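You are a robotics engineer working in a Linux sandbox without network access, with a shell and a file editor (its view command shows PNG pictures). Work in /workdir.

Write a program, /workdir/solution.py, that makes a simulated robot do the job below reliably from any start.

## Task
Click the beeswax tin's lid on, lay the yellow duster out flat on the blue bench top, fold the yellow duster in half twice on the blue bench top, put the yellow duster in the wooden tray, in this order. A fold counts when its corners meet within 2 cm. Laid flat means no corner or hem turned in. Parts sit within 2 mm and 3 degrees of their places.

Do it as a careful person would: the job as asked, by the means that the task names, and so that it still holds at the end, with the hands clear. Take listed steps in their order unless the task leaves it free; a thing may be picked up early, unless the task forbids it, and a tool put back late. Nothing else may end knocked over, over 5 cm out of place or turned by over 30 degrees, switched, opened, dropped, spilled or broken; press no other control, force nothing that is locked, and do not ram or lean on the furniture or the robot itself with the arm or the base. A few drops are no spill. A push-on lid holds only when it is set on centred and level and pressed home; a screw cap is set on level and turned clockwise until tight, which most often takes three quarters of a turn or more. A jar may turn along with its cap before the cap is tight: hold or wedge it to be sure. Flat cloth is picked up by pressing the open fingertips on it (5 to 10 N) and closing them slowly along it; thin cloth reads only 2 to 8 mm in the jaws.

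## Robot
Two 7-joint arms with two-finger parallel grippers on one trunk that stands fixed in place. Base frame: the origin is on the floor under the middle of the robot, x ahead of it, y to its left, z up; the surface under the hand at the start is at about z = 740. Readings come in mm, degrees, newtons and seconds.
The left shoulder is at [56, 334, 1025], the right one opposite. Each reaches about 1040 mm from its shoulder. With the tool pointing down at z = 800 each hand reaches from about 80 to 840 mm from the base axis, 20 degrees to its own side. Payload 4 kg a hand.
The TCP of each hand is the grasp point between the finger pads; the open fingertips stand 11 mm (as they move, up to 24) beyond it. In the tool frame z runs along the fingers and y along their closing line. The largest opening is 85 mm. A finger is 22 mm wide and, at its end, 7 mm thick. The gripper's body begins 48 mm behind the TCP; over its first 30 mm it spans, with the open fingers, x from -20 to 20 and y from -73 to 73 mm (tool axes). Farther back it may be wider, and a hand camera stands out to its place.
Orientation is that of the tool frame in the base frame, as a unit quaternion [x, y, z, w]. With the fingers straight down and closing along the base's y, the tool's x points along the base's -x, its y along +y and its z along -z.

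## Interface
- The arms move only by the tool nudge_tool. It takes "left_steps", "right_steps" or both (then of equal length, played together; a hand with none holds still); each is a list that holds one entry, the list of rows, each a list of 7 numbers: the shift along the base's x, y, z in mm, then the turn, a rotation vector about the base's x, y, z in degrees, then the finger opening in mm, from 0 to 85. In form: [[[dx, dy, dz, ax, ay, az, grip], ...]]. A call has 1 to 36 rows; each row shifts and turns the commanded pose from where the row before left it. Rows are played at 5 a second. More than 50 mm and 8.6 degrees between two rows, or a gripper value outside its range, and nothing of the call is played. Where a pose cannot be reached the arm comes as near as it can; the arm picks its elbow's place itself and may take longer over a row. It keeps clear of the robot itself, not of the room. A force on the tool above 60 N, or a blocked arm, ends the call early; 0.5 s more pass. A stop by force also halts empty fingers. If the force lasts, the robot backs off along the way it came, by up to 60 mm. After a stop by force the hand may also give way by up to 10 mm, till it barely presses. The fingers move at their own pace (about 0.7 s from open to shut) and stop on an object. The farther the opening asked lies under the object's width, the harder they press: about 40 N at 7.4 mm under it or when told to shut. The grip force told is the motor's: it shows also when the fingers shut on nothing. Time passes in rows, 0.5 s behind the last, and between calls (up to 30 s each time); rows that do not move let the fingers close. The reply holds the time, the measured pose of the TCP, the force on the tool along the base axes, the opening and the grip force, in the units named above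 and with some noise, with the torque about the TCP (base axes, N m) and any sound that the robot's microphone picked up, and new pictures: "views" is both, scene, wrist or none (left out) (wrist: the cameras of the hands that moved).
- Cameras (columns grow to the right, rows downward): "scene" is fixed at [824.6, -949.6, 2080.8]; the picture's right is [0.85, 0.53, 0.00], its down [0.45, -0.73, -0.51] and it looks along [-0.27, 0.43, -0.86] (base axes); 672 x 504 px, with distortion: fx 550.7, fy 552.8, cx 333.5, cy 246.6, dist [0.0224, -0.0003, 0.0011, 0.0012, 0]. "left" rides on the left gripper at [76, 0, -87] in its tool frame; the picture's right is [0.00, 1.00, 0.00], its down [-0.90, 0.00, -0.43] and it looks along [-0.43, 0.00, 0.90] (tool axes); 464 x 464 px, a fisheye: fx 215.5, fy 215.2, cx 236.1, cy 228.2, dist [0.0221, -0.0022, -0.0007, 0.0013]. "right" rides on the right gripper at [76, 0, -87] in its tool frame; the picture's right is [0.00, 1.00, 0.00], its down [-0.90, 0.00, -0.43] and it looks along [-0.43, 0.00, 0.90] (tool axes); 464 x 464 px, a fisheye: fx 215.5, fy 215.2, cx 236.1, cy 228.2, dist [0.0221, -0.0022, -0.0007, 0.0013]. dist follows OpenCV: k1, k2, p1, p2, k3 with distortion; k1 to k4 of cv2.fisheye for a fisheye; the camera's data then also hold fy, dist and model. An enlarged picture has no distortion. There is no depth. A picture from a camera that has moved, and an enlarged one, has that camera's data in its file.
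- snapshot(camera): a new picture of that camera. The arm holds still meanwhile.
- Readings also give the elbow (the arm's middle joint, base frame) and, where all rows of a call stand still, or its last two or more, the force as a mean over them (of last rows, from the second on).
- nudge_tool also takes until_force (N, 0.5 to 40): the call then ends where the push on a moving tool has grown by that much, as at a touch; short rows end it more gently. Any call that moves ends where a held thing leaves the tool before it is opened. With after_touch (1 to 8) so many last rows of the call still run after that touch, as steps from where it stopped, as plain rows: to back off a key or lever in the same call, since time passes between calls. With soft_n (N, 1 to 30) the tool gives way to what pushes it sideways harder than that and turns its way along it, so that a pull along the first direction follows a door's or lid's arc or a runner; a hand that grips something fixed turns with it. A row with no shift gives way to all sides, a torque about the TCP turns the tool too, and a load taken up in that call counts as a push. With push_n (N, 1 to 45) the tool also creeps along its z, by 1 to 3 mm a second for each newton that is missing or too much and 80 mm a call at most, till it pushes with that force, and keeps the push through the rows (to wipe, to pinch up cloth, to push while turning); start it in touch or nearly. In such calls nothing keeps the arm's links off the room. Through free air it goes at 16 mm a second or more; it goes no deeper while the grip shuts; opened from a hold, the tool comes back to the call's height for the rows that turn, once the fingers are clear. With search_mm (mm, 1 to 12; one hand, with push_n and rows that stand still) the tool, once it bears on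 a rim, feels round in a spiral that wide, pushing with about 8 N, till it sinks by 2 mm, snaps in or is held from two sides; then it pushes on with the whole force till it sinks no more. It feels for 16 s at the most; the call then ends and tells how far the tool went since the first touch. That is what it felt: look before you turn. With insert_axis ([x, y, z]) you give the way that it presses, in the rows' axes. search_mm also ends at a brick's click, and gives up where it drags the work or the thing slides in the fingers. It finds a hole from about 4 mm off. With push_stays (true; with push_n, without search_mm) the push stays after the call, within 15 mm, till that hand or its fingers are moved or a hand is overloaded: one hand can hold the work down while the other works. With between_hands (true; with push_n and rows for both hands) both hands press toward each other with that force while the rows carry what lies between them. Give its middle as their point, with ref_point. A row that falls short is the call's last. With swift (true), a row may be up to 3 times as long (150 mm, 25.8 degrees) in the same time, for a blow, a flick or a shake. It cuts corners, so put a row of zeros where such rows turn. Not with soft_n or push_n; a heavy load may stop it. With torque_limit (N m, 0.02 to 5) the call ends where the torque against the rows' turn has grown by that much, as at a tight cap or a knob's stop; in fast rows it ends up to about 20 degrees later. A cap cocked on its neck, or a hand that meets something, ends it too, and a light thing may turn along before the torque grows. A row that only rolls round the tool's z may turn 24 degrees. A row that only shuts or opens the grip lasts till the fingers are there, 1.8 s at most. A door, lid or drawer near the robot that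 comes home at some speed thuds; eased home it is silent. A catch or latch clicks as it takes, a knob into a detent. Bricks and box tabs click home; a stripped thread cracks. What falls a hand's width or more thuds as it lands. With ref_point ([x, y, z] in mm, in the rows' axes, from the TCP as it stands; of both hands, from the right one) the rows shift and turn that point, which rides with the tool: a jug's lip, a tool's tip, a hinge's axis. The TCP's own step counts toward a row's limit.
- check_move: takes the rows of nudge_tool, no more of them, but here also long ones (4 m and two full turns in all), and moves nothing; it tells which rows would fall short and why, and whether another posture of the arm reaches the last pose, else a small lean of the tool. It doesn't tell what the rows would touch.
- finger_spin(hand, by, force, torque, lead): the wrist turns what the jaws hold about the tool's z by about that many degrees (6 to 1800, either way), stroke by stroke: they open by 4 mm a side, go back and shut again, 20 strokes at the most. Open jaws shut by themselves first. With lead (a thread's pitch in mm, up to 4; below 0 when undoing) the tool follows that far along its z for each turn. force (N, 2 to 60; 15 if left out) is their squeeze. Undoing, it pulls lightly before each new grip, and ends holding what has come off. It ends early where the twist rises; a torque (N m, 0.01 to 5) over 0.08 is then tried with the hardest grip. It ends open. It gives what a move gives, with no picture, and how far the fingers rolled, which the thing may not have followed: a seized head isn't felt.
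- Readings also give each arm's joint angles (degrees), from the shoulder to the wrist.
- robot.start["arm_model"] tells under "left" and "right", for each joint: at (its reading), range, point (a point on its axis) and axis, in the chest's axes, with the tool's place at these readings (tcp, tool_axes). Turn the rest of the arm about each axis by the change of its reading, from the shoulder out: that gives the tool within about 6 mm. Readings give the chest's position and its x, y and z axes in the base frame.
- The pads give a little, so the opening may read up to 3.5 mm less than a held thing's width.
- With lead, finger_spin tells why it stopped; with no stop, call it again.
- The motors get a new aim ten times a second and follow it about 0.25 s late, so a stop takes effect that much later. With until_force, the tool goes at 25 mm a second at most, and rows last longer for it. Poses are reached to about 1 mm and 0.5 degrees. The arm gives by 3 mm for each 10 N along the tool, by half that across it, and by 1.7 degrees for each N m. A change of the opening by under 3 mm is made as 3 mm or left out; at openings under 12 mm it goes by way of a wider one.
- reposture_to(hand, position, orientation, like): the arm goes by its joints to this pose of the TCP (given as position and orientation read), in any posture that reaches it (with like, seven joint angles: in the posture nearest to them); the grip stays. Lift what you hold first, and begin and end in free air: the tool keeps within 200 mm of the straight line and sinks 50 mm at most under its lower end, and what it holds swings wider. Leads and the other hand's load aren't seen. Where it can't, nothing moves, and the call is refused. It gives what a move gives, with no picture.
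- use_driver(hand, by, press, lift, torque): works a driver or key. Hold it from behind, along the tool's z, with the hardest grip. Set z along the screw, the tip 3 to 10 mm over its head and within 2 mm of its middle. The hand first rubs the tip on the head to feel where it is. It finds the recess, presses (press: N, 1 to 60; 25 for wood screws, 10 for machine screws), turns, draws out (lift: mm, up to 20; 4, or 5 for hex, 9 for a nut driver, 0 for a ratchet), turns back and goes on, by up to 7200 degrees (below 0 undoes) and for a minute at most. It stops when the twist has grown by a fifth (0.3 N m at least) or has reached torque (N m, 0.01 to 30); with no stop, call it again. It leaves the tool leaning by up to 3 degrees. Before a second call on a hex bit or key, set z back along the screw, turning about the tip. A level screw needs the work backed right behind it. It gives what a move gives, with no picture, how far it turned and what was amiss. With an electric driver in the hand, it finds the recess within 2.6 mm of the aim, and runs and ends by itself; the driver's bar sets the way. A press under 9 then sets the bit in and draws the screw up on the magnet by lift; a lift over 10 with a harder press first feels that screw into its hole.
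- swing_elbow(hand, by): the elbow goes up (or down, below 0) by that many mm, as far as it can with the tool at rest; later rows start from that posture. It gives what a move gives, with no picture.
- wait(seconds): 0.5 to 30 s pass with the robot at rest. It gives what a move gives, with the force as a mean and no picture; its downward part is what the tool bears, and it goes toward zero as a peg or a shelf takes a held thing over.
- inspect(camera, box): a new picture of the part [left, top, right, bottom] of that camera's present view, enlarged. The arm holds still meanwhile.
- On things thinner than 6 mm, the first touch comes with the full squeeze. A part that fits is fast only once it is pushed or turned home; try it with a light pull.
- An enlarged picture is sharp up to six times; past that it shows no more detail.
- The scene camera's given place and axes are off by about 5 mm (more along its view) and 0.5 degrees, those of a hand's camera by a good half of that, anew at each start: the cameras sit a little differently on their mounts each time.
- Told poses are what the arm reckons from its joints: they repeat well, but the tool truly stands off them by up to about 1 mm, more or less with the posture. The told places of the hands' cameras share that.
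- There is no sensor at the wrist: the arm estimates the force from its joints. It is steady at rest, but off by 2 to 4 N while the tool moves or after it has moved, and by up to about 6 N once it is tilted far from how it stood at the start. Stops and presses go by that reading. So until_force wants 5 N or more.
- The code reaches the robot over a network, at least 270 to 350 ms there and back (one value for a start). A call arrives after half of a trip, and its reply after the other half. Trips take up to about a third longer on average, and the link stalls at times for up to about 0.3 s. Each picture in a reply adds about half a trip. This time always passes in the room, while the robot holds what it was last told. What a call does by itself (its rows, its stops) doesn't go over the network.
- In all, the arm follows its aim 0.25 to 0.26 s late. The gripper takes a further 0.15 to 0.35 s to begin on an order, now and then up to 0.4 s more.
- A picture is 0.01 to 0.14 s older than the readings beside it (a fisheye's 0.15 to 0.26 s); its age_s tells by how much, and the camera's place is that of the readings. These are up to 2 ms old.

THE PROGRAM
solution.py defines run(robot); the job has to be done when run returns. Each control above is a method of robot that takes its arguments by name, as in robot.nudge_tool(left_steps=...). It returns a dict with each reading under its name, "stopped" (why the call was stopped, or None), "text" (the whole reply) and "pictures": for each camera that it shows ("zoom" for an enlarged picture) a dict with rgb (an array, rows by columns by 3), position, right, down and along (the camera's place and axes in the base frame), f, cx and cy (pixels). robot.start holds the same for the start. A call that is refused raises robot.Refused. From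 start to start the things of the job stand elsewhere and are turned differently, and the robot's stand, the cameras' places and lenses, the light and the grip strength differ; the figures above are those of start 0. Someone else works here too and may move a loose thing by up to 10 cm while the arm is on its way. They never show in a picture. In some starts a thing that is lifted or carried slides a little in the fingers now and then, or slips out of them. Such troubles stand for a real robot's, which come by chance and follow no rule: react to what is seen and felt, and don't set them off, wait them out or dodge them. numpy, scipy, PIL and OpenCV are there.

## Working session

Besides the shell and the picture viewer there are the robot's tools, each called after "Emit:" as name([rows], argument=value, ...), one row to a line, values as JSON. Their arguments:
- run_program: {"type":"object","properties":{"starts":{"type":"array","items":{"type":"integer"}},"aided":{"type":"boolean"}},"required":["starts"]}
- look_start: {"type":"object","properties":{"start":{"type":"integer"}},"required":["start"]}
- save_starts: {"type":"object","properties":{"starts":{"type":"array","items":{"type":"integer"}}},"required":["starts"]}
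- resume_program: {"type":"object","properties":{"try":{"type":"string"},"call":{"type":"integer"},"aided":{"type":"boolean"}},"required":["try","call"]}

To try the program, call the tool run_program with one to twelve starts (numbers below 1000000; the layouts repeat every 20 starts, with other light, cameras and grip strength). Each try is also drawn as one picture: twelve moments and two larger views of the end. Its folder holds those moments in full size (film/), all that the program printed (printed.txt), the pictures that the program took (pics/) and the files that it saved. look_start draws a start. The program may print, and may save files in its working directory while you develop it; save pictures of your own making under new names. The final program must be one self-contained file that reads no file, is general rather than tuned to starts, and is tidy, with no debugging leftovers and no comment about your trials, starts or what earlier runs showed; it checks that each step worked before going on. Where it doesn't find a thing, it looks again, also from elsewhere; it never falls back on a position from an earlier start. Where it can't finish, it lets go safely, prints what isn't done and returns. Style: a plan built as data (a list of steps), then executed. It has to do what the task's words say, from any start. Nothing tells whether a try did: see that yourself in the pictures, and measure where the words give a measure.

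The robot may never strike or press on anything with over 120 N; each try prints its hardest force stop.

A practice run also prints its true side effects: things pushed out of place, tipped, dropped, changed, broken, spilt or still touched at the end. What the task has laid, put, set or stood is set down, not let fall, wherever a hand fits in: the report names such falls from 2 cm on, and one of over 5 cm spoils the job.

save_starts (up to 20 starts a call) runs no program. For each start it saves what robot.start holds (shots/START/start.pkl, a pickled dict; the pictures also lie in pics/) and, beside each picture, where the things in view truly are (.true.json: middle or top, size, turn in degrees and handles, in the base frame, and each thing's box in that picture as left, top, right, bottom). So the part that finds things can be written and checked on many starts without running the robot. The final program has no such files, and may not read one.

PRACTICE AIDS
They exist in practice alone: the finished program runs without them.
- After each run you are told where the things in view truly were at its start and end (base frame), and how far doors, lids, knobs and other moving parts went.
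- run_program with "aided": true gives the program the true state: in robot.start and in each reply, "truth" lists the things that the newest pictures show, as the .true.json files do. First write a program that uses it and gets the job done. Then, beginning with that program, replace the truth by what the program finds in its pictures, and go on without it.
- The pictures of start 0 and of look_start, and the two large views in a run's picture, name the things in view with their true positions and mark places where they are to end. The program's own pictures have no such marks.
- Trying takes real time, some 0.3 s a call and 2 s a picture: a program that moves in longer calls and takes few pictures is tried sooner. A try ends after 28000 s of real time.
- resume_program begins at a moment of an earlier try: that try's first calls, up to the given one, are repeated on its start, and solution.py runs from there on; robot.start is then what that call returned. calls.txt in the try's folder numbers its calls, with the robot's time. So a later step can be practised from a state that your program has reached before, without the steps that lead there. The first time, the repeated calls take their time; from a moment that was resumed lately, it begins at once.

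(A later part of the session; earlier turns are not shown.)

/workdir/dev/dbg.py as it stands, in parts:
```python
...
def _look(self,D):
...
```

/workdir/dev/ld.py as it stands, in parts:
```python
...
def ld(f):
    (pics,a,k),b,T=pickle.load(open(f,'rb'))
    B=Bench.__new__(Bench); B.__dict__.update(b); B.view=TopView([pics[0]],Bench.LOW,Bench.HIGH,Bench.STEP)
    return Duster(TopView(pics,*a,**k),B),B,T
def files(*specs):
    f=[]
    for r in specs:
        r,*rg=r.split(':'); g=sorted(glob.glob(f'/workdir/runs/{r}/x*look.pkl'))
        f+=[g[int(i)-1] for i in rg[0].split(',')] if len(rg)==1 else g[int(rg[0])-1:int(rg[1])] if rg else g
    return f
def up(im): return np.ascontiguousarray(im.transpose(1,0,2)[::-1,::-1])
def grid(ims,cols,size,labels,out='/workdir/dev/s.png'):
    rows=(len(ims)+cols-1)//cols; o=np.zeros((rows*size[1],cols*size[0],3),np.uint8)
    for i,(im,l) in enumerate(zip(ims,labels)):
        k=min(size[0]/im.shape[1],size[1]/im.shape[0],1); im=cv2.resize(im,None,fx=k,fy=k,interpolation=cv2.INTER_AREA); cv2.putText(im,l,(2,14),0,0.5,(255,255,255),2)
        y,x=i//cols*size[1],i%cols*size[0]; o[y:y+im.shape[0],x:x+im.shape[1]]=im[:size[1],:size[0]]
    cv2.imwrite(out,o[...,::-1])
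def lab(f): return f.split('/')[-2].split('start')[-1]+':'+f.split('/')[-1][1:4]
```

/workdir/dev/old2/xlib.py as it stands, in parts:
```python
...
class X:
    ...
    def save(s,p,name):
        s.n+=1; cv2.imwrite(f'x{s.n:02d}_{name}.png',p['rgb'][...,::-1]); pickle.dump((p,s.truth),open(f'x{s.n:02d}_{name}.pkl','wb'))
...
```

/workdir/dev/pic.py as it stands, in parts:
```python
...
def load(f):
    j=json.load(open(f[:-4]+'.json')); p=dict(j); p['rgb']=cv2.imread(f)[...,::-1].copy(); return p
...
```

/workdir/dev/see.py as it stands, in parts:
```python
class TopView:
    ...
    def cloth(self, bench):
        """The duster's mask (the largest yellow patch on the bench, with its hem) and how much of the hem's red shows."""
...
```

```bash
cd /workdir; python3 - <<'EOF'
from PIL import Image
ims=[Image.open(f'runs/054_start80/pics/{n}.png').convert('RGB').resize((464,464)) for n in ['013_left','015_left','046_left','054_left','085_left','087_left','090_left','092_left']]
o=Image.new('RGB',(464*4,464*2))
for i,im in enumerate(ims): o.paste(im,(464*(i%4),464*(i//4)))
o.save('dev/s.png')
EOF
grep -n 'fell short' -B14 runs/054_start79/log.txt | head -70 | cut -c1-300
```

```text
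119-[pinch] t=218.0 #119 real=5936 l:[727.6, -35.0, 767.9] F[-2.1, -0.5, 3.0] T[0.16, -0.06, 0.07] g2.8/21.2 r:[500.7, -46.0, 767.9] F[2.4, -1.2, 2.2] T[0.28, 0.15, -0.07] g2.8/21.9 [ 30  76  -6  25  11  71 -36] [ 12  54 -36  89  38  50 -59]
120-[follow] t=223.0 #120 real=5971 l:[863.2, 1.0, 1124.9] F[-2.3, -1.5, 0.6] T[0.35, -0.19, 0.26] g2.4/21.3 r:[864.9, -235.9, 1128.8] F[-2.1, -1.6, 1.6] T[0.4, 0.14, 0.22] g2.8/21.3 [  24   49    6   36   -6   46 -110] [ -7  52 -54  35  53  65  66]
121-[stretch] t=225.0 #121 real=5980 l:[862.6, 5.1, 1125.7] F[-1.0, -2.8, 0.1] T[0.25, -0.1, -0.11] g2.4/22.0 r:[864.9, -240.0, 1130.1] F[-2.2, 1.2, 0.8] T[0.24, 0.03, 0.17] g2.8/21.7 [  24   50    8   34   -9   48 -123] [ -7  53 -56  34  53  66  76]
122-     > stopped in row 6 (left hand): the force on the tool changed by as much as was asked; the commanded pose now lies on the row's line, as far along as the tool got
123-   STRETCH taut True width 227
124-   LAY forward
125-[follow] t=230.7 #122 real=6009 l:[425.9, -5.6, 776.8] F[-1.0, -3.1, 0.7] T[0.12, -0.23, -0.09] g2.8/21.9 r:[425.8, -235.0, 775.4] F[1.5, 0.8, 1.2] T[0.38, 0.14, -0.06] g2.8/21.7 [  43   53   13   79  -22   66 -167] [-21  59 -56 100  43  65  67]
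126-[set_down] t=232.3 #123 real=6015 l:[426.1, -4.8, 776.2] F[0.1, 0.3, 1.5] T[0.05, -0.15, 0.03] g22.8/0.1 r:[425.4, -234.9, 775.5] F[0.9, -1.7, 1.0] T[0.23, 0.26, -0.02] g22.8/0.2 [  43   53   13   79  -22   66 -167] [-20  59 -56 100  43  66  68]
127-[set_down] t=233.9 #124 real=6020 l:[392.4, -5.1, 786.9] F[-0.6, -0.7, -0.6] T[0.26, -0.27, -0.21] g22.8/0.0 r:[391.4, -235.0, 785.2] F[1.3, -1.6, 1.5] T[0.28, 0.11, -0.02] g22.8/0.0 [  47   50   16   86  -25   64 -165] [-22  56 -57 107  42  63  64]
128-[set_down] t=235.5 #125 real=6025 l:[393.0, 25.0, 866.9] F[0.7, -1.1, 0.4] T[0.09, -0.14, -0.26] g22.8/0.0 r:[391.0, -264.8, 865.3] F[1.5, -2.6, 0.1] T[0.33, 0.32, -0.09] g22.8/0.0 [  46   41   19   86  -22   72 -165] [-30  49 -64 104  36  73  71]
129-[view_from] t=238.0 #126 real=6031 l:[415.8, 3.5, 912.5] F[-1.0, 0.0, 0.1] T[0.09, -0.2, -0.13] g85.2/0.0 r:[393.3, -318.5, 911.8] F[0.5, -1.6, -0.5] T[0.21, 0.19, -0.06] g22.8/0.0 [  73   73  102   81  -71  117 -175] [-38  36 -60 105  28  71  52]
130-     > left hand out of reach, approached as far as the arm can: row 3 (row 3: joint 6, 7 at its end (1 is at the shoulder); short by 4.0 mm and 2.0 degrees)
131-[view_from] t=239.1 #127 real=6033 l:[416.0, 3.9, 912.7] F[-0.8, -0.5, 0.4] T[0.15, -0.18, -0.15] g85.2/0.1 r:[394.8, -333.5, 925.7] F[-0.7, -1.4, -0.1] T[0.2, -0.02, -0.09] g22.8/0.1 [  73   73  102   81  -72  117 -176] [-40  33 -58 105  25  71  47]
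132-     > left hand out of reach, approached as far as the arm can: row 1 (row 1: joint 6, 7 at its end (1 is at the shoulder); short by 17.0 mm and 12.0 degrees)
133:   SETBACK <run_path>.Setback: an arm fell short of its goal
134-[unwind] t=240.4 #128 real=6034 l:[415.5, 7.3, 912.9] F[-1.3, -1.7, 0.4] T[0.34, -0.25, -0.24] g85.2/0.1 r:[394.6, -344.7, 935.1] F[-0.1, -3.0, -0.2] T[0.45, 0.17, -0.12] g22.8/0.2 [  73   72  102   82  -71  117 -175] [-41  31 -57 105  24  71  44]
135-     > left hand out of reach, approached as far as the arm can: row 1 (row 1: joint 6, 7 at its end (1 is at the shoulder); short by 35.0 mm and 14.0 degrees)
136-[unwind] t=241.4 #129 real=6036 l:[415.0, 10.8, 913.7] F[-1.1, 0.0, -0.3] T[0.21, -0.27, -0.09] g85.2/0.1 r:[395.2, -350.2, 939.3] F[-1.8, -3.9, -1.3] T[0.51, -0.11, -0.14] g22.8/0.0 [  73   72  102   82  -71  117 -176] [-42  30 -56 105  23  71  42]
137-     > left hand out of reach, approached as far as the arm can: row 1 (row 1: joint 6, 7 at its end (1 is at the shoulder); short by 16.0 mm and 7.0 degrees)
138:   SETBACK <run_path>.Setback: an arm fell short of its goal
139-[unwind] t=242.5 #130 real=6038 l:[414.6, 14.1, 914.0] F[0.2, 0.5, -0.8] T[0.09, -0.1, -0.12] g85.2/0.1 r:[395.5, -359.8, 948.5] F[0.7, -2.0, -1.4] T[0.35, 0.3, -0.09] g22.8/0.1 [  74   73  103   83  -71  117 -175] [-43  27 -55 104  21  71  39]
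140-     > left hand out of reach, approached as far as the arm can: row 1 (row 1: joint 6, 7 at its end (1 is at the shoulder); short by 35.0 mm and 14.0 degrees)
141-[unwind] t=243.6 #131 real=6040 l:[414.8, 17.2, 914.3] F[-0.5, -1.5, 0.0] T[0.4, -0.27, -0.19] g85.2/0.1 r:[395.7, -364.4, 952.7] F[-0.3, -1.9, -0.8] T[0.27, 0.18, -0.03] g22.8/0.1 [  73   73  103   84  -71  117 -175] [-44  26 -54 104  21  71  37]
142-     > left hand out of reach, approached as far as the arm can: row 1 (row 1: joint 6, 7 at its end (1 is at the shoulder); short by 16.0 mm and 7.0 degrees)
143:   SETBACK <run_path>.Setback: an arm fell short of its goal
144-[unwind] t=244.8 #132 real=6042 l:[414.0, 20.7, 914.3] F[-0.2, -0.2, -0.3] T[0.19, -0.13, -0.13] g85.2/0.2 r:[395.9, -373.7, 960.2] F[-0.2, -1.0, 0.5] T[0.13, 0.08, -0.1] g22.8/0.0 [  74   73  103   84  -70  117 -176] [-45  25 -53 104  19  71  34]
145-     > left hand out of reach, approached as far as the arm can: row 1 (row 1: joint 6, 7 at its end (1 is at the shoulder); short by 34.0 mm and 14.0 degrees)
146-[unwind] t=245.9 #133 real=6044 l:[413.4, 24.0, 915.6] F[-0.2, -0.7, -1.2] T[0.26, -0.1, -0.16] g85.2/0.0 r:[396.5, -378.1, 963.8] F[-0.6, -0.7, -1.0] T[0.1, 0.08, -0.08] g22.8/0.1 [  74   73  104   85  -70  117 -176] [-45  24 -52 104  19  71  32]
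147-     > left hand out of reach, approached as far as the arm can: row 1 (row 1: joint 6, 7 at its end (1 is at the shoulder); short by 17.0 mm and 7.0 degrees)
148:   SETBACK <run_path>.Setback: an arm fell short of its goal
149-[unwind] t=247.7 #134 real=6046 l:[413.8, 27.1, 915.4] F[-0.4, -1.1, -0.1] T[0.24, -0.23, -0.12] g85.2/0.2 r:[396.1, -386.8, 971.1] F[1.4, -0.9, 0.2] T[0.16, 0.31, -0.02] g22.8/0.0 [  73   73  104   85  -70  117 -176] [-46  22 -50 103  18  71  30]
150-     > left hand out of reach, approached as far as the arm can: row 1 (row 1: joint 6, 7 at its end (1 is at the shoulder); short by 36.0 mm and 15.0 degrees)
151-[unwind] t=248.8 #135 real=6047 l:[412.8, 30.8, 916.5] F[0.2, -2.1, 0.4] T[0.39, -0.27, -0.22] g85.2/0.1 r:[396.8, -390.9, 974.6] F[1.2, -0.9, -0.8] T[0.1, 0.23, -0.1] g22.8/0.1 [  74   73  105   87  -70  117 -175] [-46  22 -50 103  17  71  28]
152-     > left hand out of reach, approached as far as the arm can: row 1 (row 1: joint 6, 7 at its end (1 is at the shoulder); short by 16.0 mm and 7.0 degrees)
153:   SETBACK <run_path>.Setback: an arm fell short of its goal
154-[unwind] t=249.9 #136 real=6049 l:[412.2, 33.9, 916.2] F[-0.2, -0.5, 0.2] T[0.16, -0.36, -0.08] g85.2/0.0 r:[397.0, -397.9, 980.9] F[1.0, -0.1, 0.2] T[-0.01, 0.34, -0.1] g22.8/0.0 [  74   73  105   87  -70  117 -176] [-48  21 -50 102  17  72  25]
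155-     > left hand out of reach, approached as far as the arm can: row 1 (row 1: joint 6, 7 at its end (1 is at the shoulder); short by 36.0 mm and 15.0 degrees)
156-[unwind] t=250.9 #137 real=6050 l:[411.7, 37.9, 917.2] F[-0.1, -0.4, 0.1] T[0.11, -0.19, -0.08] g85.2/0.1 r:[396.5, -401.2, 983.9] F[0.3, -0.6, -1.1] T[0.0, 0.19, -0.04] g22.8/0.0 [  74   73  105   88  -70  117 -175] [-49  20 -50 102  16  72  24]
157-     > left hand out of reach, approached as far as the arm can: row 1 (row 1: joint 6, 7 at its end (1 is at the shoulder); short by 16.0 mm and 7.0 degrees)
158:   SETBACK <run_path>.Setback: an arm fell short of its goal
159-[unwind] t=252.1 #138 real=6052 l:[411.9, 41.0, 917.4] F[-0.6, -1.1, -0.1] T[0.16, -0.28, -0.12] g85.2/0.1 r:[396.8, -408.3, 989.6] F[-0.8, -3.2, -0.5] T[0.4, 0.09, -0.07] g22.8/0.0 [  73   73  105   88  -69  117 -175] [-49  19 -49 102  15  72  21]
160-     > left hand out of reach, approached as far as the arm can: row 1 (row 1: joint 6, 7 at its end (1 is at the shoulder); short by 35.0 mm and 15.0 degrees)
161-[unwind] t=253.2 #139 real=6053 l:[411.0, 44.3, 917.3] F[-1.0, -1.0, 0.2] T[0.23, -0.27, 0.0] g85.2/0.1 r:[397.2, -410.9, 992.4] F[-0.9, -2.1, 0.4] T[0.27, 0.06, 0.0] g22.8/0.1 [  73   73  106   89  -69  118 -176] [-50  19 -48 102  15  72  20]
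162-     > left hand out of reach, approached as far as the arm can: row 1 (row 1: joint 6, 7 at its end (1 is at the shoulder); short by 17.0 mm and 7.0 degrees)
163:   SETBACK <run_path>.Setback: an arm fell short of its goal
164-[unwind] t=254.3 #140 real=6054 l:[410.7, 48.0, 918.7] F[-0.4, -0.9, -0.6] T[0.26, -0.19, -0.02] g85.2/0.1 r:[396.9, -416.7, 997.9] F[-0.5, -1.6, -0.6] T[0.21, 0.08, 0.0] g22.8/0.0 [  73   73  107   90  -69  117 -176] [-50  18 -47 101  14  72  18]
165-     > left hand out of reach, approached as far as the arm can: row 1 (row 1: joint 6, 7 at its end (1 is at the shoulder); short by 35.0 mm and 15.0 degrees)
166-[unwind] t=255.4 #141 real=6056 l:[409.7, 50.9, 918.4] F[-0.9, -0.8, 1.1] T[0.33, -0.26, 0.05] g85.2/0.1 r:[397.9, -419.5, 999.9] F[0.2, -1.8, -0.3] T[0.17, 0.22, -0.08] g22.8/0.0 [  73   73  107   90  -69  117 -176] [-50  18 -47 101  14  72  17]
167-     > left hand out of reach, approached as far as the arm can: row 1 (row 1: joint 6, 7 at its end (1 is at the shoulder); short by 16.0 mm and 7.0 degrees)
168:   SETBACK <run_path>.Setback: an arm fell short of its goal
169-[unwind] t=256.6 #142 real=6057 l:[409.3, 54.5, 918.4] F[-0.2, -1.0, 1.8] T[0.28, -0.16, 0.04] g85.2/0.1 r:[398.0, -425.3, 1004.5] F[-0.8, -2.1, 0.2] T[0.31, 0.12, -0.04] g22.8/0.0 [  73   73  107   91  -69  117 -176] [-50  17 -46 100  13  73  15]
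170-     > left hand out of reach, approached as far as the arm can: row 1 (row 1: joint 6, 7 at its end (1 is at the shoulder); short by 34.0 mm and 15.0 degrees)
171-[unwind] t=257.6 #143 real=6058 l:[409.5, 57.5, 919.6] F[-0.6, -1.8, 0.7] T[0.39, -0.28, -0.1] g85.2/0.0 r:[398.3, -427.3, 1006.6] F[-1.2, -0.7, 0.3] T[0.07, -0.01, -0.1] g22.8/0.1 [  73   73  107   91  -68  117 -176] [-51  17 -45 100  13  73  14]
172-     > left hand out of reach, approached as far as the arm can: row 1 (row 1: joint 6, 7 at its end (1 is at the shoulder); short by 16.0 mm and 7.0 degrees)
173:   SETBACK <run_path>.Setback: an arm fell short of its goal
174-[unwind] t=258.8 #144 real=6059 l:[409.1, 61.6, 919.7] F[-0.2, -0.4, -0.4] T[0.26, -0.16, 0.01] g85.2/0.1 r:[397.6, -431.6, 1010.5] F[1.7, -1.4, -0.9] T[0.16, 0.51, 0.01] g22.8/0.2 [  73   73  108   92  -68  117 -176] [-51  16 -45 100  12  73  13]
175-     > left hand out of reach, approached as far as the arm can: row 1 (row 1: joint 6, 7 at its end (1 is at the shoulder); short by 34.0 mm and 15.0 degrees)
176-[unwind] t=259.8 #145 real=6061 l:[408.2, 65.5, 920.0] F[-0.5, -0.2, 0.4] T[0.16, -0.28, -0.09] g85.2/0.1 r:[397.8, -433.5, 1011.9] F[0.7, -1.4, -0.8] T[0.18, 0.25, -0.01] g22.8/0.0 [  73   73  108   93  -68  117 -176] [-51  16 -44 100  12  73  11]
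177-     > left hand out of reach, approached as far as the arm can: row 1 (row 1: joint 6, 7 at its end (1 is at the shoulder); short by 16.0 mm and 7.0 degrees)
178:   SETBACK <run_path>.Setback: an arm fell short of its goal
179-[unwind] t=260.9 #146 real=6063 l:[408.0, 67.6, 920.9] F[-1.5, 0.3, 0.6] T[0.01, -0.44, 0.02] g85.2/0.0 r:[398.0, -438.0, 1015.8] F[-1.1, 0.2, -0.9] T[0.01, 0.16, -0.02] g22.8/0.0 [  73   73  108   93  -68  117 -176] [-51  16 -44  99  12  73  10]
180-     > left hand out of reach, approached as far as the arm can: row 1 (row 1: joint 6, 7 at its end (1 is at the shoulder); short by 33.0 mm and 14.0 degrees)
181-[unwind] t=261.9 #147 real=6064 l:[407.6, 71.9, 920.7] F[-0.2, -0.3, 0.1] T[0.05, -0.14, 0.09] g85.2/0.0 r:[398.1, -439.3, 1017.1] F[-0.7, -0.3, -0.3] T[0.01, 0.03, -0.02] g22.8/0.0 [  73   73  108   94  -68  117 -176] [-51  15 -43  99  12  74   9]
182-     > left hand out of reach, approached as far as the arm can: row 1 (row 1: joint 6, 7 at its end (1 is at the shoulder); short by 16.0 mm and 7.0 degrees)
183:   SETBACK <run_path>.Setback: an arm fell short of its goal
184-[unwind] t=263.0 #148 real=6066 l:[406.8, 75.1, 921.0] F[-1.2, -0.6, 0.3] T[0.14, -0.22, 0.0] g85.2/0.1 r:[398.9, -442.4, 1020.6] F[-0.3, -1.5, 0.5] T[0.18, 0.07, -0.06] g22.8/0.1 [  72   74  109   94  -68  118 -175] [-52  15 -43  99  11  74   8]
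185-     > left hand out of reach, approached as far as the arm can: row 1 (row 1: joint 6, 7 at its end (1 is at the shoulder); short by 33.0 mm and 14.0 degrees)
186-[unwind] t=264.1 #149 real=6068 l:[407.1, 78.2, 921.9] F[-0.5, -0.4, -0.3] T[0.1, -0.15, -0.05] g85.2/0.1 r:[398.4, -444.8, 1022.1] F[0.6, -0.9, 0.6] T[0.1, 0.24, 0.08] g22.8/0.0 [  73   74  110   95  -68  117 -176] [-52  15 -42  98  11  74   7]
187-     > left hand out of reach, approached as far as the arm can: row 1 (row 1: joint 6, 7 at its end (1 is at the shoulder); short by 16.0 mm and 7.0 degrees)
188:   SETBACK <run_path>.Setback: an arm fell short of its goal
```

View /workdir/dev/s.png

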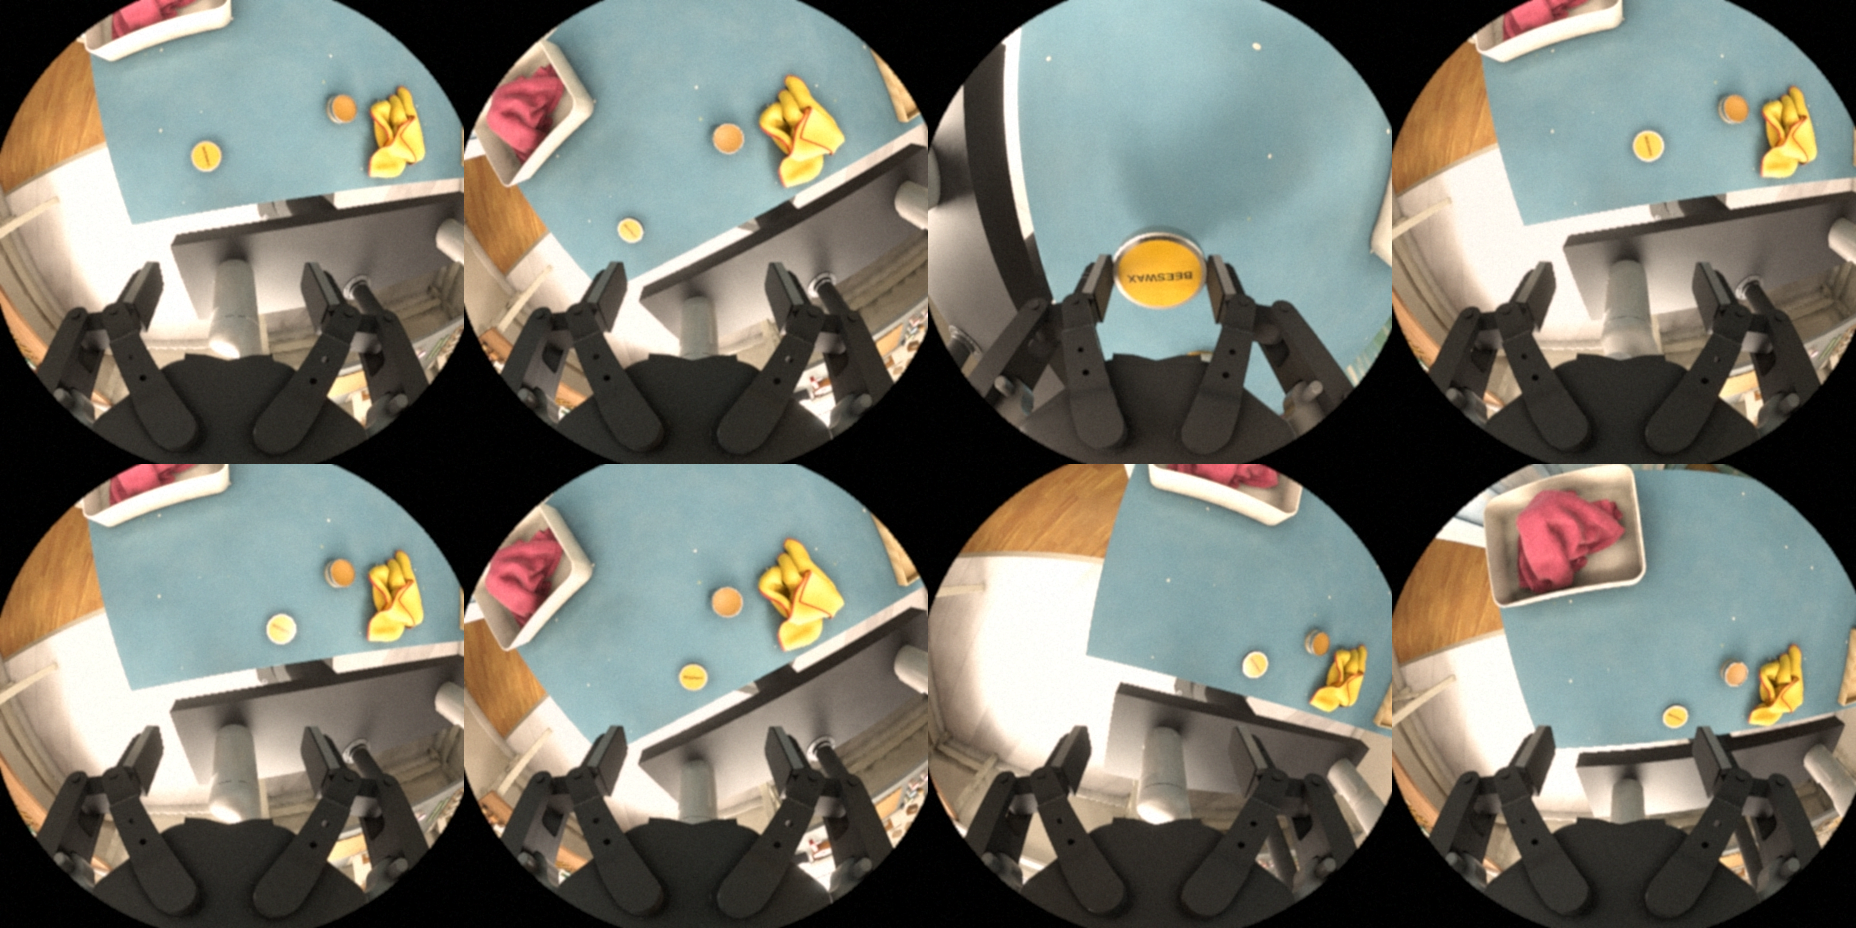

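```bash
cd /workdir/dev; grep -n 'CARRY' ../runs/054_start79/log.txt | tail -1 | cut -c1-400; cat t21.py; cat t32.py; cat ld.py; grep -h 'CARRY spread\|CARRY slide' ../runs/054_start84/log.txt | head -11 | cut -c1-330; grep -h -A3 'SEEN x02[345]' ../runs/054_start83/log.txt | cut -c1-200;  grep -h -A3 'SEEN x01[4-7]' ../runs/054_start87/log.txt | cut -c1-200
```

```text
110:   CARRY spread turn 87 width 229 left bite [731.  -34.4] az -88 yaw 2 lean [10.   0.4] -> [ 880.    -5.5 1111.4] yaw 90; right bite [500.4 -47. ] az -87 yaw 3 lean [0. 0.] -> [ 880.  -234.5 1111.4] yaw 90;
from ld import *
ims=[];Ls=[]
for spec in sys.argv[1:]:
  for f in files(spec):
    D,B,T=ld(f); c=np.array(T['yellow duster']['own_corners']); v=D.view
    im=v.rgb.copy(); px=lambda p:tuple(int(a) for a in np.round((np.asarray(p)[:2]-v.low)/v.step))
    for i,p in enumerate(c): cv2.circle(im,px(p),2,(0,0,0) if i%2==0 else (255,255,255),-1)
    ims.append(up(im)); Ls.append(lab(f)+' d%.0f z%s'%(norm(c[1]-c[3]),(c[:,2]-740).astype(int).tolist()))
grid(ims,4,(440,440),Ls)
from ld import *
ims=[];Ls=[]
for spec in sys.argv[1:]:
  for f in files(spec):
    D,B,T=ld(f); c=np.array(T['yellow duster']['own_corners']); v=D.view
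    im=v.rgb.copy(); px=lambda p:tuple(int(a) for a in np.round((np.asarray(p)[:2]-v.low)/v.step))
    for i,p in enumerate(c): cv2.circle(im,px(p),1,(0,0,0),-1)
    im=cv2.resize(up(im),None,fx=1.3,fy=1.3)
    ims.append(im); Ls.append(lab(f)+' %.0f top %d'%(norm(c[:,None]-c).max(),T['yellow duster']['top_z']-740))
grid(ims,6,(320,350),Ls)
import sys,glob,pickle,time; sys.path.insert(0,'/workdir')
from solution import *
np.set_printoptions(precision=0, suppress=True, linewidth=200)
def ld(f):
    (pics,a,k),b,T=pickle.load(open(f,'rb'))
    B=Bench.__new__(Bench); B.__dict__.update(b); B.view=TopView([pics[0]],Bench.LOW,Bench.HIGH,Bench.STEP)
    return Duster(TopView(pics,*a,**k),B),B,T
def files(*specs):
    f=[]
    for r in specs:
        r,*rg=r.split(':'); g=sorted(glob.glob(f'/workdir/runs/{r}/x*look.pkl'))
        f+=[g[int(i)-1] for i in rg[0].split(',')] if len(rg)==1 else g[int(rg[0])-1:int(rg[1])] if rg else g
    return f
def up(im): return np.ascontiguousarray(im.transpose(1,0,2)[::-1,::-1])
def grid(ims,cols,size,labels,out='/workdir/dev/s.png'):
    rows=(len(ims)+cols-1)//cols; o=np.zeros((rows*size[1],cols*size[0],3),np.uint8)
    for i,(im,l) in enumerate(zip(ims,labels)):
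        k=min(size[0]/im.shape[1],size[1]/im.shape[0],1); im=cv2.resize(im,None,fx=k,fy=k,interpolation=cv2.INTER_AREA); cv2.putText(im,l,(2,14),0,0.5,(255,255,255),2)
        y,x=i//cols*size[1],i%cols*size[0]; o[y:y+im.shape[0],x:x+im.shape[1]]=im[:size[1],:size[0]]
    cv2.imwrite(out,o[...,::-1])
def lab(f): return f.split('/')[-2].split('start')[-1]+':'+f.split('/')[-1][1:4]
   CARRY spread turn 98 width 0 right bite [370.3 -83.9] az 172 yaw -98 lean [-0. -0.] -> [510. 120. 754.] yaw 0;
   CARRY spread turn -2 width 197 left bite [487.2  76.3] az 178 yaw -92 lean [-0. -0.] -> [ 334.    58.5 1122.7] yaw -90; right bite [ 494. -125.] az 180 yaw 90 lean [0. 0.] -> [ 334.  -138.5 1122.7] yaw 90;
   CARRY spread turn 99 width 233 left bite [ 642.2 -102.5] az 90 yaw 0 lean [10.  0.] -> [ 334.     1.5 1109.9] yaw 90; right bite [424.4 -67.2] az 75 yaw -15 lean [ 0. -0.] -> [ 334.  -231.5 1109.9] yaw 90;
   CARRY spread turn 89 width 237 left bite [ 629.  -195.1] az 91 yaw 1 lean [24.   0.4] -> [ 699.    73.5 1108.5] yaw 90; right bite [ 390. -198.] az 90 yaw 0 lean [2. 0.] -> [ 699.  -163.5 1108.5] yaw 90;
   CARRY slide_in turn 0 width 0 left bite [570.8 106. ] az 90 yaw 0 lean [0. 0.] -> [570.8 106.  742.7] yaw 0; right bite [ 549.8 -175. ] az 90 yaw 0 lean [0. 0.] -> [ 549.8 -175.   742.7] yaw 0;
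   CARRY spread turn 4 width 290 left bite [542.4 114.3] az 177 yaw -93 lean [-0. -0.] -> [ 699.  -10. 1090.] yaw -90; right bite [ 523.7 -167.4] az 160 yaw 70 lean [0. 0.] -> [ 699. -300. 1090.] yaw 90;
   CARRY slide_in turn 0 width 0 left bite [563. -36.] az 90 yaw 0 lean [0. 0.] -> [563.  -36.  742.7] yaw 0; right bite [ 563. -314.] az 90 yaw 0 lean [0. 0.] -> [ 563.  -314.   742.7] yaw 0;
   CARRY spread turn -0 width 289 left bite [531.6 -31.4] az -177 yaw -87 lean [ 0. -0.] -> [ 699.    54.5 1090.3] yaw -90; right bite [ 533.  -320.6] az 180 yaw 90 lean [0. 0.] -> [ 699.  -234.5 1090.3] yaw 90;
   CARRY slide_in turn 0 width 0 left bite [566.  39.] az 90 yaw 0 lean [0. 0.] -> [566.   39.  742.7] yaw 0; right bite [ 549. -242.] az 90 yaw 0 lean [0. 0.] -> [ 549.  -242.   742.7] yaw 0;
   CARRY spread turn 3 width 289 left bite [537.5  45.9] az 179 yaw -91 lean [-0. -0.] -> [ 699.   -20.5 1090.4] yaw -90; right bite [ 522.9 -233.2] az 167 yaw 77 lean [0. 0.] -> [ 699.  -309.5 1090.4] yaw 90;
   CARRY slide_in turn 0 width 0 left bite [572.6 -60. ] az 90 yaw 0 lean [0. 0.] -> [572.6 -60.  742.7] yaw 0; right bite [ 543.6 -342. ] az 90 yaw 0 lean [0. 0.] -> [ 543.6 -342.   742.7] yaw 0;
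   SEEN x023_look #445 area 0.28 hemmed 0.54 flaps [] flat 0 once 0 twice 1 [171.3 163.8 163.9 169.3] [336.4 -82.4 499.8 -71.9 500.4  91.9 331.2  88.8]
   cloth [[321, 78, 741], [356, 17, 744], [331, 89, 743], [340, 89, 741]] top 763.0 open 0.27 DIST [70, 76, 9, 22, 15, 74]
   SPREAD [(0, 7), (4, 14)] 18
   IN TRAY False
--
   SEEN x024_look #465 area 0.28 hemmed 0.54 flaps [18] flat 0 once 0 twice 1 [170.7 160.9 173.6 170.1] [ 338.3 -517.5  498.1 -536.5  514.6 -363.7  345.3 -346.9]
   cloth [[511, -363, 748], [442, -386, 749], [512, -378, 750], [514, -366, 746]] top 776.0 open 0.25 DIST [73, 70, 13, 5, 15, 75]
   SPREAD [(1, 9), (15, 8)] 17
   IN TRAY True
--
   SEEN x025_look #476 area 0.27 hemmed 0.53 flaps [12, 11, 10, 10, 10] flat 0 once 0 twice 1 [174.5 161.9 164.8 173.2] [ 351.2 -491.2  513.1 -493.4  517.2 -328.7  344.4 -316.8]
   cloth [[511, -323, 748], [443, -353, 748], [514, -333, 752], [514, -324, 746]] top 772.0 open 0.25 DIST [74, 74, 11, 4, 11, 77]
   SPREAD [(1, 12), (7, 2)] 15
   IN TRAY True
   SEEN x014_look #288 area 0.27 hemmed 0.53 flaps [10] flat 0 once 0 twice 1 [165.8 155.5 165.7 171.6] [385.2 -77.8 540.6 -72.9 556.6  91.9 385.1  88. ]
   cloth [[398, 100, 741], [389, 87, 762], [381, 88, 745], [396, 99, 743]] top 766.0 open 0.27 DIST [26, 19, 19, 3, 21, 24]
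   SPREAD [(7, 8), (7, 8)] 11
   IN TRAY False
--
   SEEN x015_look #305 area 0.26 hemmed 0.55 flaps [19, 10, 10] flat 0 once 0 twice 1 [159.  156.2 161.9 170.6] [ 410.7 -535.   566.6 -546.2  576.2 -384.6  405.8 -376. ]
   cloth [[576, -383, 746], [562, -395, 771], [569, -379, 753], [578, -387, 749]] top 779.0 open 0.24 DIST [31, 25, 13, 5, 11, 28]
   SPREAD [(7, 8), (16, 5)] 18
   IN TRAY True
--
   SEEN x016_look #314 area 0.26 hemmed 0.55 flaps [19, 10] flat 0 once 0 twice 1 [156.  156.4 164.1 170. ] [ 411.6 -532.4  567.4 -545.9  576.4 -382.   406.4 -376.5]
   cloth [[576, -383, 746], [562, -395, 771], [569, -379, 753], [578, -387, 749]] top 779.0 open 0.24 DIST [31, 25, 13, 5, 11, 28]
   SPREAD [(8, 8), (16, 5)] 18
   IN TRAY True
--
   SEEN x017_look #325 area 0.26 hemmed 0.54 flaps [10, 10] flat 0 once 0 twice 1 [153.  158.3 160.9 171.8] [ 412.9 -498.6  570.8 -509.7  573.9 -348.8  402.1 -346. ]
   cloth [[578, -349, 746], [567, -357, 769], [571, -346, 749], [580, -353, 749]] top 778.0 open 0.24 DIST [27, 23, 11, 5, 8, 24]
   SPREAD [(6, 10), (7, 0)] 13
   IN TRAY True
```

```bash
cd /workdir/dev; python3 - <<'EOF'
import pickle, numpy as np, cv2
ims=[]
for n in (2,4,5,7,9,11):
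    src,b,T=pickle.load(open(f'../runs/054_start84/x{n:03d}_look.pkl','rb'))
    m=(b['bare']*120+ (b['distances']>60)*80).astype(np.uint8).T[::-1,::-1]
    ims.append(cv2.cvtColor(np.ascontiguousarray(m),cv2.COLOR_GRAY2BGR))
top=np.vstack([np.hstack(ims[:3]),np.hstack(ims[3:])])
ps=[cv2.resize(pickle.load(open(f'../runs/054_start84/x{n:03d}_look.pkl','rb'))[0][0][0]['rgb'][...,::-1],(400,400)) for n in (4,7,11)]
cv2.imwrite('s.png',np.vstack([top,np.hstack(ps)]))
EOF
```

```text
(no output)
```

View /workdir/dev/s.png

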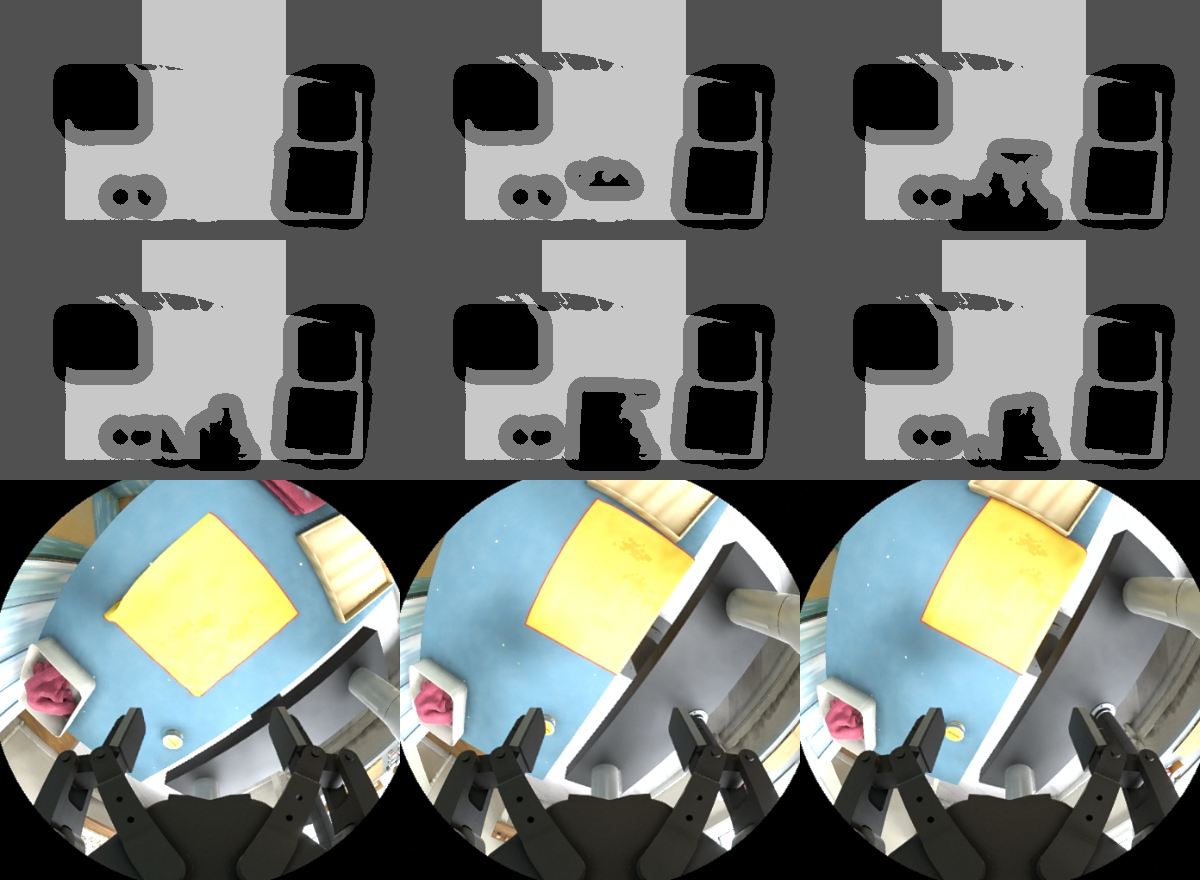

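```bash
cd /workdir/dev; ./mk.sh core.py see.py plan.py job.py; cat > t50.py <<'EOF'
from ld import *
ims=[];Ls=[]
for f in files('054_start84:3,4,5,7,9,11'):
    D,B,T=ld(f); v=B.view; m=v.cloth(B)[0]
    im=v.rgb.copy(); im[~v.seen]=0
    im2=im.copy(); im2[v.yellow]=(255,255,255); im2[m]=(255,0,255)
    ims+= [cv2.resize(up(im),None,fx=1.1,fy=1.1),cv2.resize(up(im2),None,fx=1.1,fy=1.1)]; Ls+=[lab(f),'%d'%(m.sum()*16)]
    print(np.median(v.rgb[v.yellow],axis=0), np.median(v.rgb[v.blue&v.seen],axis=0))
grid(ims,4,(440,270),Ls)
EOF
python3 t50.py; grep BENCH ../runs/054_start84/log.txt; grep -n 'view_from\|SEEN' ../runs/054_start84/log.txt | cut -c1-130 | sed -n 12,40p
```

```text
[255. 243. 104.] [138. 186. 208.]
[255. 255. 157.] [138. 185. 207.]
[255. 255. 161.] [142. 190. 213.]
[255. 255. 132.] [137. 186. 210.]
[255. 255. 151.] [131. 179. 201.]
[255. 255. 134.] [136. 185. 208.]
   BENCH 234.0 [-652.  536.] {'left': array([1., 1., 1.]), 'right': array([1. , 1. , 1.1])} {'name': 'blue bench top', 'top': [528.0, -60.0, 740.0], 'size': [1180.0, 580.0], 'yaw': -90.0}
59:[view_from] t=118.4 #63 real=5607 l:[451.2, 0.2, 1062.7] F[-0.7, 0.0, 0.2] T[0.11, -0.12, 0.08] g85.3/0.1 r:[400.1, -479.3, 105
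60:   SEEN x002_look #68 area 0.36 hemmed 0.39 flaps [66, 13] flat 0 once 0 twice 0 [396.9  61.1 376.7  23.4] [ 593.  -236.6  642.
80:[view_from] t=157.6 #83 real=5774 l:[483.8, 6.3, 1063.5] F[-1.4, 0.9, -0.1] T[-0.08, -0.14, 0.05] g84.8/0.1 r:[399.7, -479.9, 1
81:   SEEN x003_look #88 area 0.66 hemmed 0.60 flaps [] flat 0 once 0 twice 0 [248.9 294.1 262.6 249.4] [ 392.1 -118.9  683.  -161
110:[view_from] t=213.6 #108 real=5937 l:[489.2, -62.1, 1063.4] F[-2.2, -0.8, -0.7] T[0.07, -0.12, 0.13] g85.3/0.0 r:[399.4, -479.
111:   SEEN x004_look #113 area 0.95 hemmed 0.78 flaps [] flat 0 once 0 twice 0 [331.8 303.5 337.3 304.2] [ 371.1 -256.8  674.4 -2
136:[view_from] t=263.4 #132 real=6100 l:[303.1, 16.1, 1061.2] F[-1.3, 0.5, -0.9] T[-0.09, -0.06, 0.11] g85.3/0.2 r:[400.2, -479.7
137:   SEEN x005_look #137 area 0.64 hemmed 0.63 flaps [] flat 0 once 0 twice 0 [331.9 242.1 326.9 267.7] [ 232.1 -185.9  474.  -1
148:[view_from] t=284.3 #146 real=6149 l:[374.8, 23.7, 1061.9] F[-1.0, -1.0, -0.1] T[0.16, -0.13, 0.22] g84.8/0.0 r:[400.0, -479.9
149:   SEEN x006_look #151 area 1.07 hemmed 1.00 flaps [] flat 1 once 0 twice 0 [336.4 326.3 335.  334. ] [ 242.2 -184.   568.  -2
172:[view_from] t=328.7 #168 real=6313 l:[309.3, -89.8, 1063.6] F[-1.6, 0.2, -0.4] T[0.08, -0.26, 0.11] g85.3/0.0 r:[400.5, -479.2
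173:   SEEN x007_look #173 area 0.79 hemmed 0.75 flaps [9] flat 0 once 0 twice 0 [338.8 259.8 335.2 234.8] [ 219.  -344.   478.8 -
184:[view_from] t=348.5 #182 real=6370 l:[385.6, -117.3, 1063.0] F[-1.4, -0.7, -0.9] T[0.0, -0.16, 0.14] g84.8/0.1 r:[401.0, -479.
185:   SEEN x008_look #187 area 1.07 hemmed 0.99 flaps [10] flat 1 once 0 twice 0 [320.8 341.1 334.8 330.7] [ 250.2 -326.5  590.9 
206:[view_from] t=384.9 #203 real=6520 l:[306.2, -27.7, 1062.4] F[-1.2, -0.4, 0.3] T[0.05, -0.07, 0.13] g85.3/0.1 r:[400.2, -480.0
207:[view_from] t=387.6 #205 real=6525 l:[316.7, -112.7, 1062.5] F[-1.5, -1.0, 1.3] T[0.04, -0.05, 0.12] g85.3/0.1 r:[400.3, -479.
208:   SEEN x009_look #210 area 0.80 hemmed 0.64 flaps [] flat 0 once 0 twice 0 [331.3 241.  330.3 229. ] [ 226.1 -257.3  467.  -2
219:[view_from] t=407.4 #219 real=6583 l:[380.4, -41.3, 1062.2] F[-2.3, -0.7, -0.2] T[0.18, -0.29, 0.08] g84.8/0.1 r:[400.5, -479.
220:   SEEN x010_look #224 area 1.06 hemmed 0.97 flaps [] flat 0 once 0 twice 0 [331.6 326.1 334.  326.9] [ 241.1 -257.6  567.  -2
240:[view_from] t=442.5 #239 real=6731 l:[310.3, -98.6, 1062.5] F[-1.8, 0.4, -0.4] T[-0.03, -0.22, 0.08] g85.3/0.1 r:[400.8, -480.
241:   SEEN x011_look #244 area 0.81 hemmed 0.59 flaps [11] flat 0 once 0 twice 0 [334.  254.8 330.4 234. ] [ 215.2 -345.   469.  
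254:[view_from] t=458.6 #252 real=6764 l:[324.2, -129.9, 1063.6] F[-3.5, 0.5, -0.4] T[-0.15, -0.4, 0.0] g85.3/0.0 r:[400.8, -479.3
255:   SEEN x012_look #257 area 0.82 hemmed 0.61 flaps [10] flat 0 once 0 twice 0 [332.  245.6 330.8 258. ] [ 223.4 -342.8  468.  
268:[view_from] t=474.5 #265 real=6800 l:[322.7, -129.1, 1062.9] F[-1.4, 0.8, -0.7] T[-0.07, -0.07, 0.0] g85.3/0.1 r:[399.7, -480.
269:   SEEN x013_look #270 area 0.82 hemmed 0.61 flaps [10] flat 0 once 0 twice 0 [330.3 245.4 331.2 262. ] [ 223.3 -342.6  467.5 
282:[view_from] t=488.9 #278 real=6826 l:[323.3, -128.3, 1063.2] F[-0.9, -0.4, -2.1] T[0.21, -0.09, 0.1] g84.8/0.0 r:[399.8, -481.
283:   SEEN x014_look #283 area 0.81 hemmed 0.58 flaps [11] flat 0 once 0 twice 0 [330.4 253.7 330.8 241.2] [ 215.7 -345.7  468.5 
296:[view_from] t=504.9 #291 real=6853 l:[322.2, -129.9, 1063.0] F[-1.1, 0.4, 0.0] T[-0.08, -0.07, 0.23] g84.8/0.0 r:[399.1, -479.
297:   SEEN x015_look #296 area 0.82 hemmed 0.65 flaps [11] flat 0 once 0 twice 0 [332.  243.  331.3 262. ] [ 224.5 -344.6  466.5 
```

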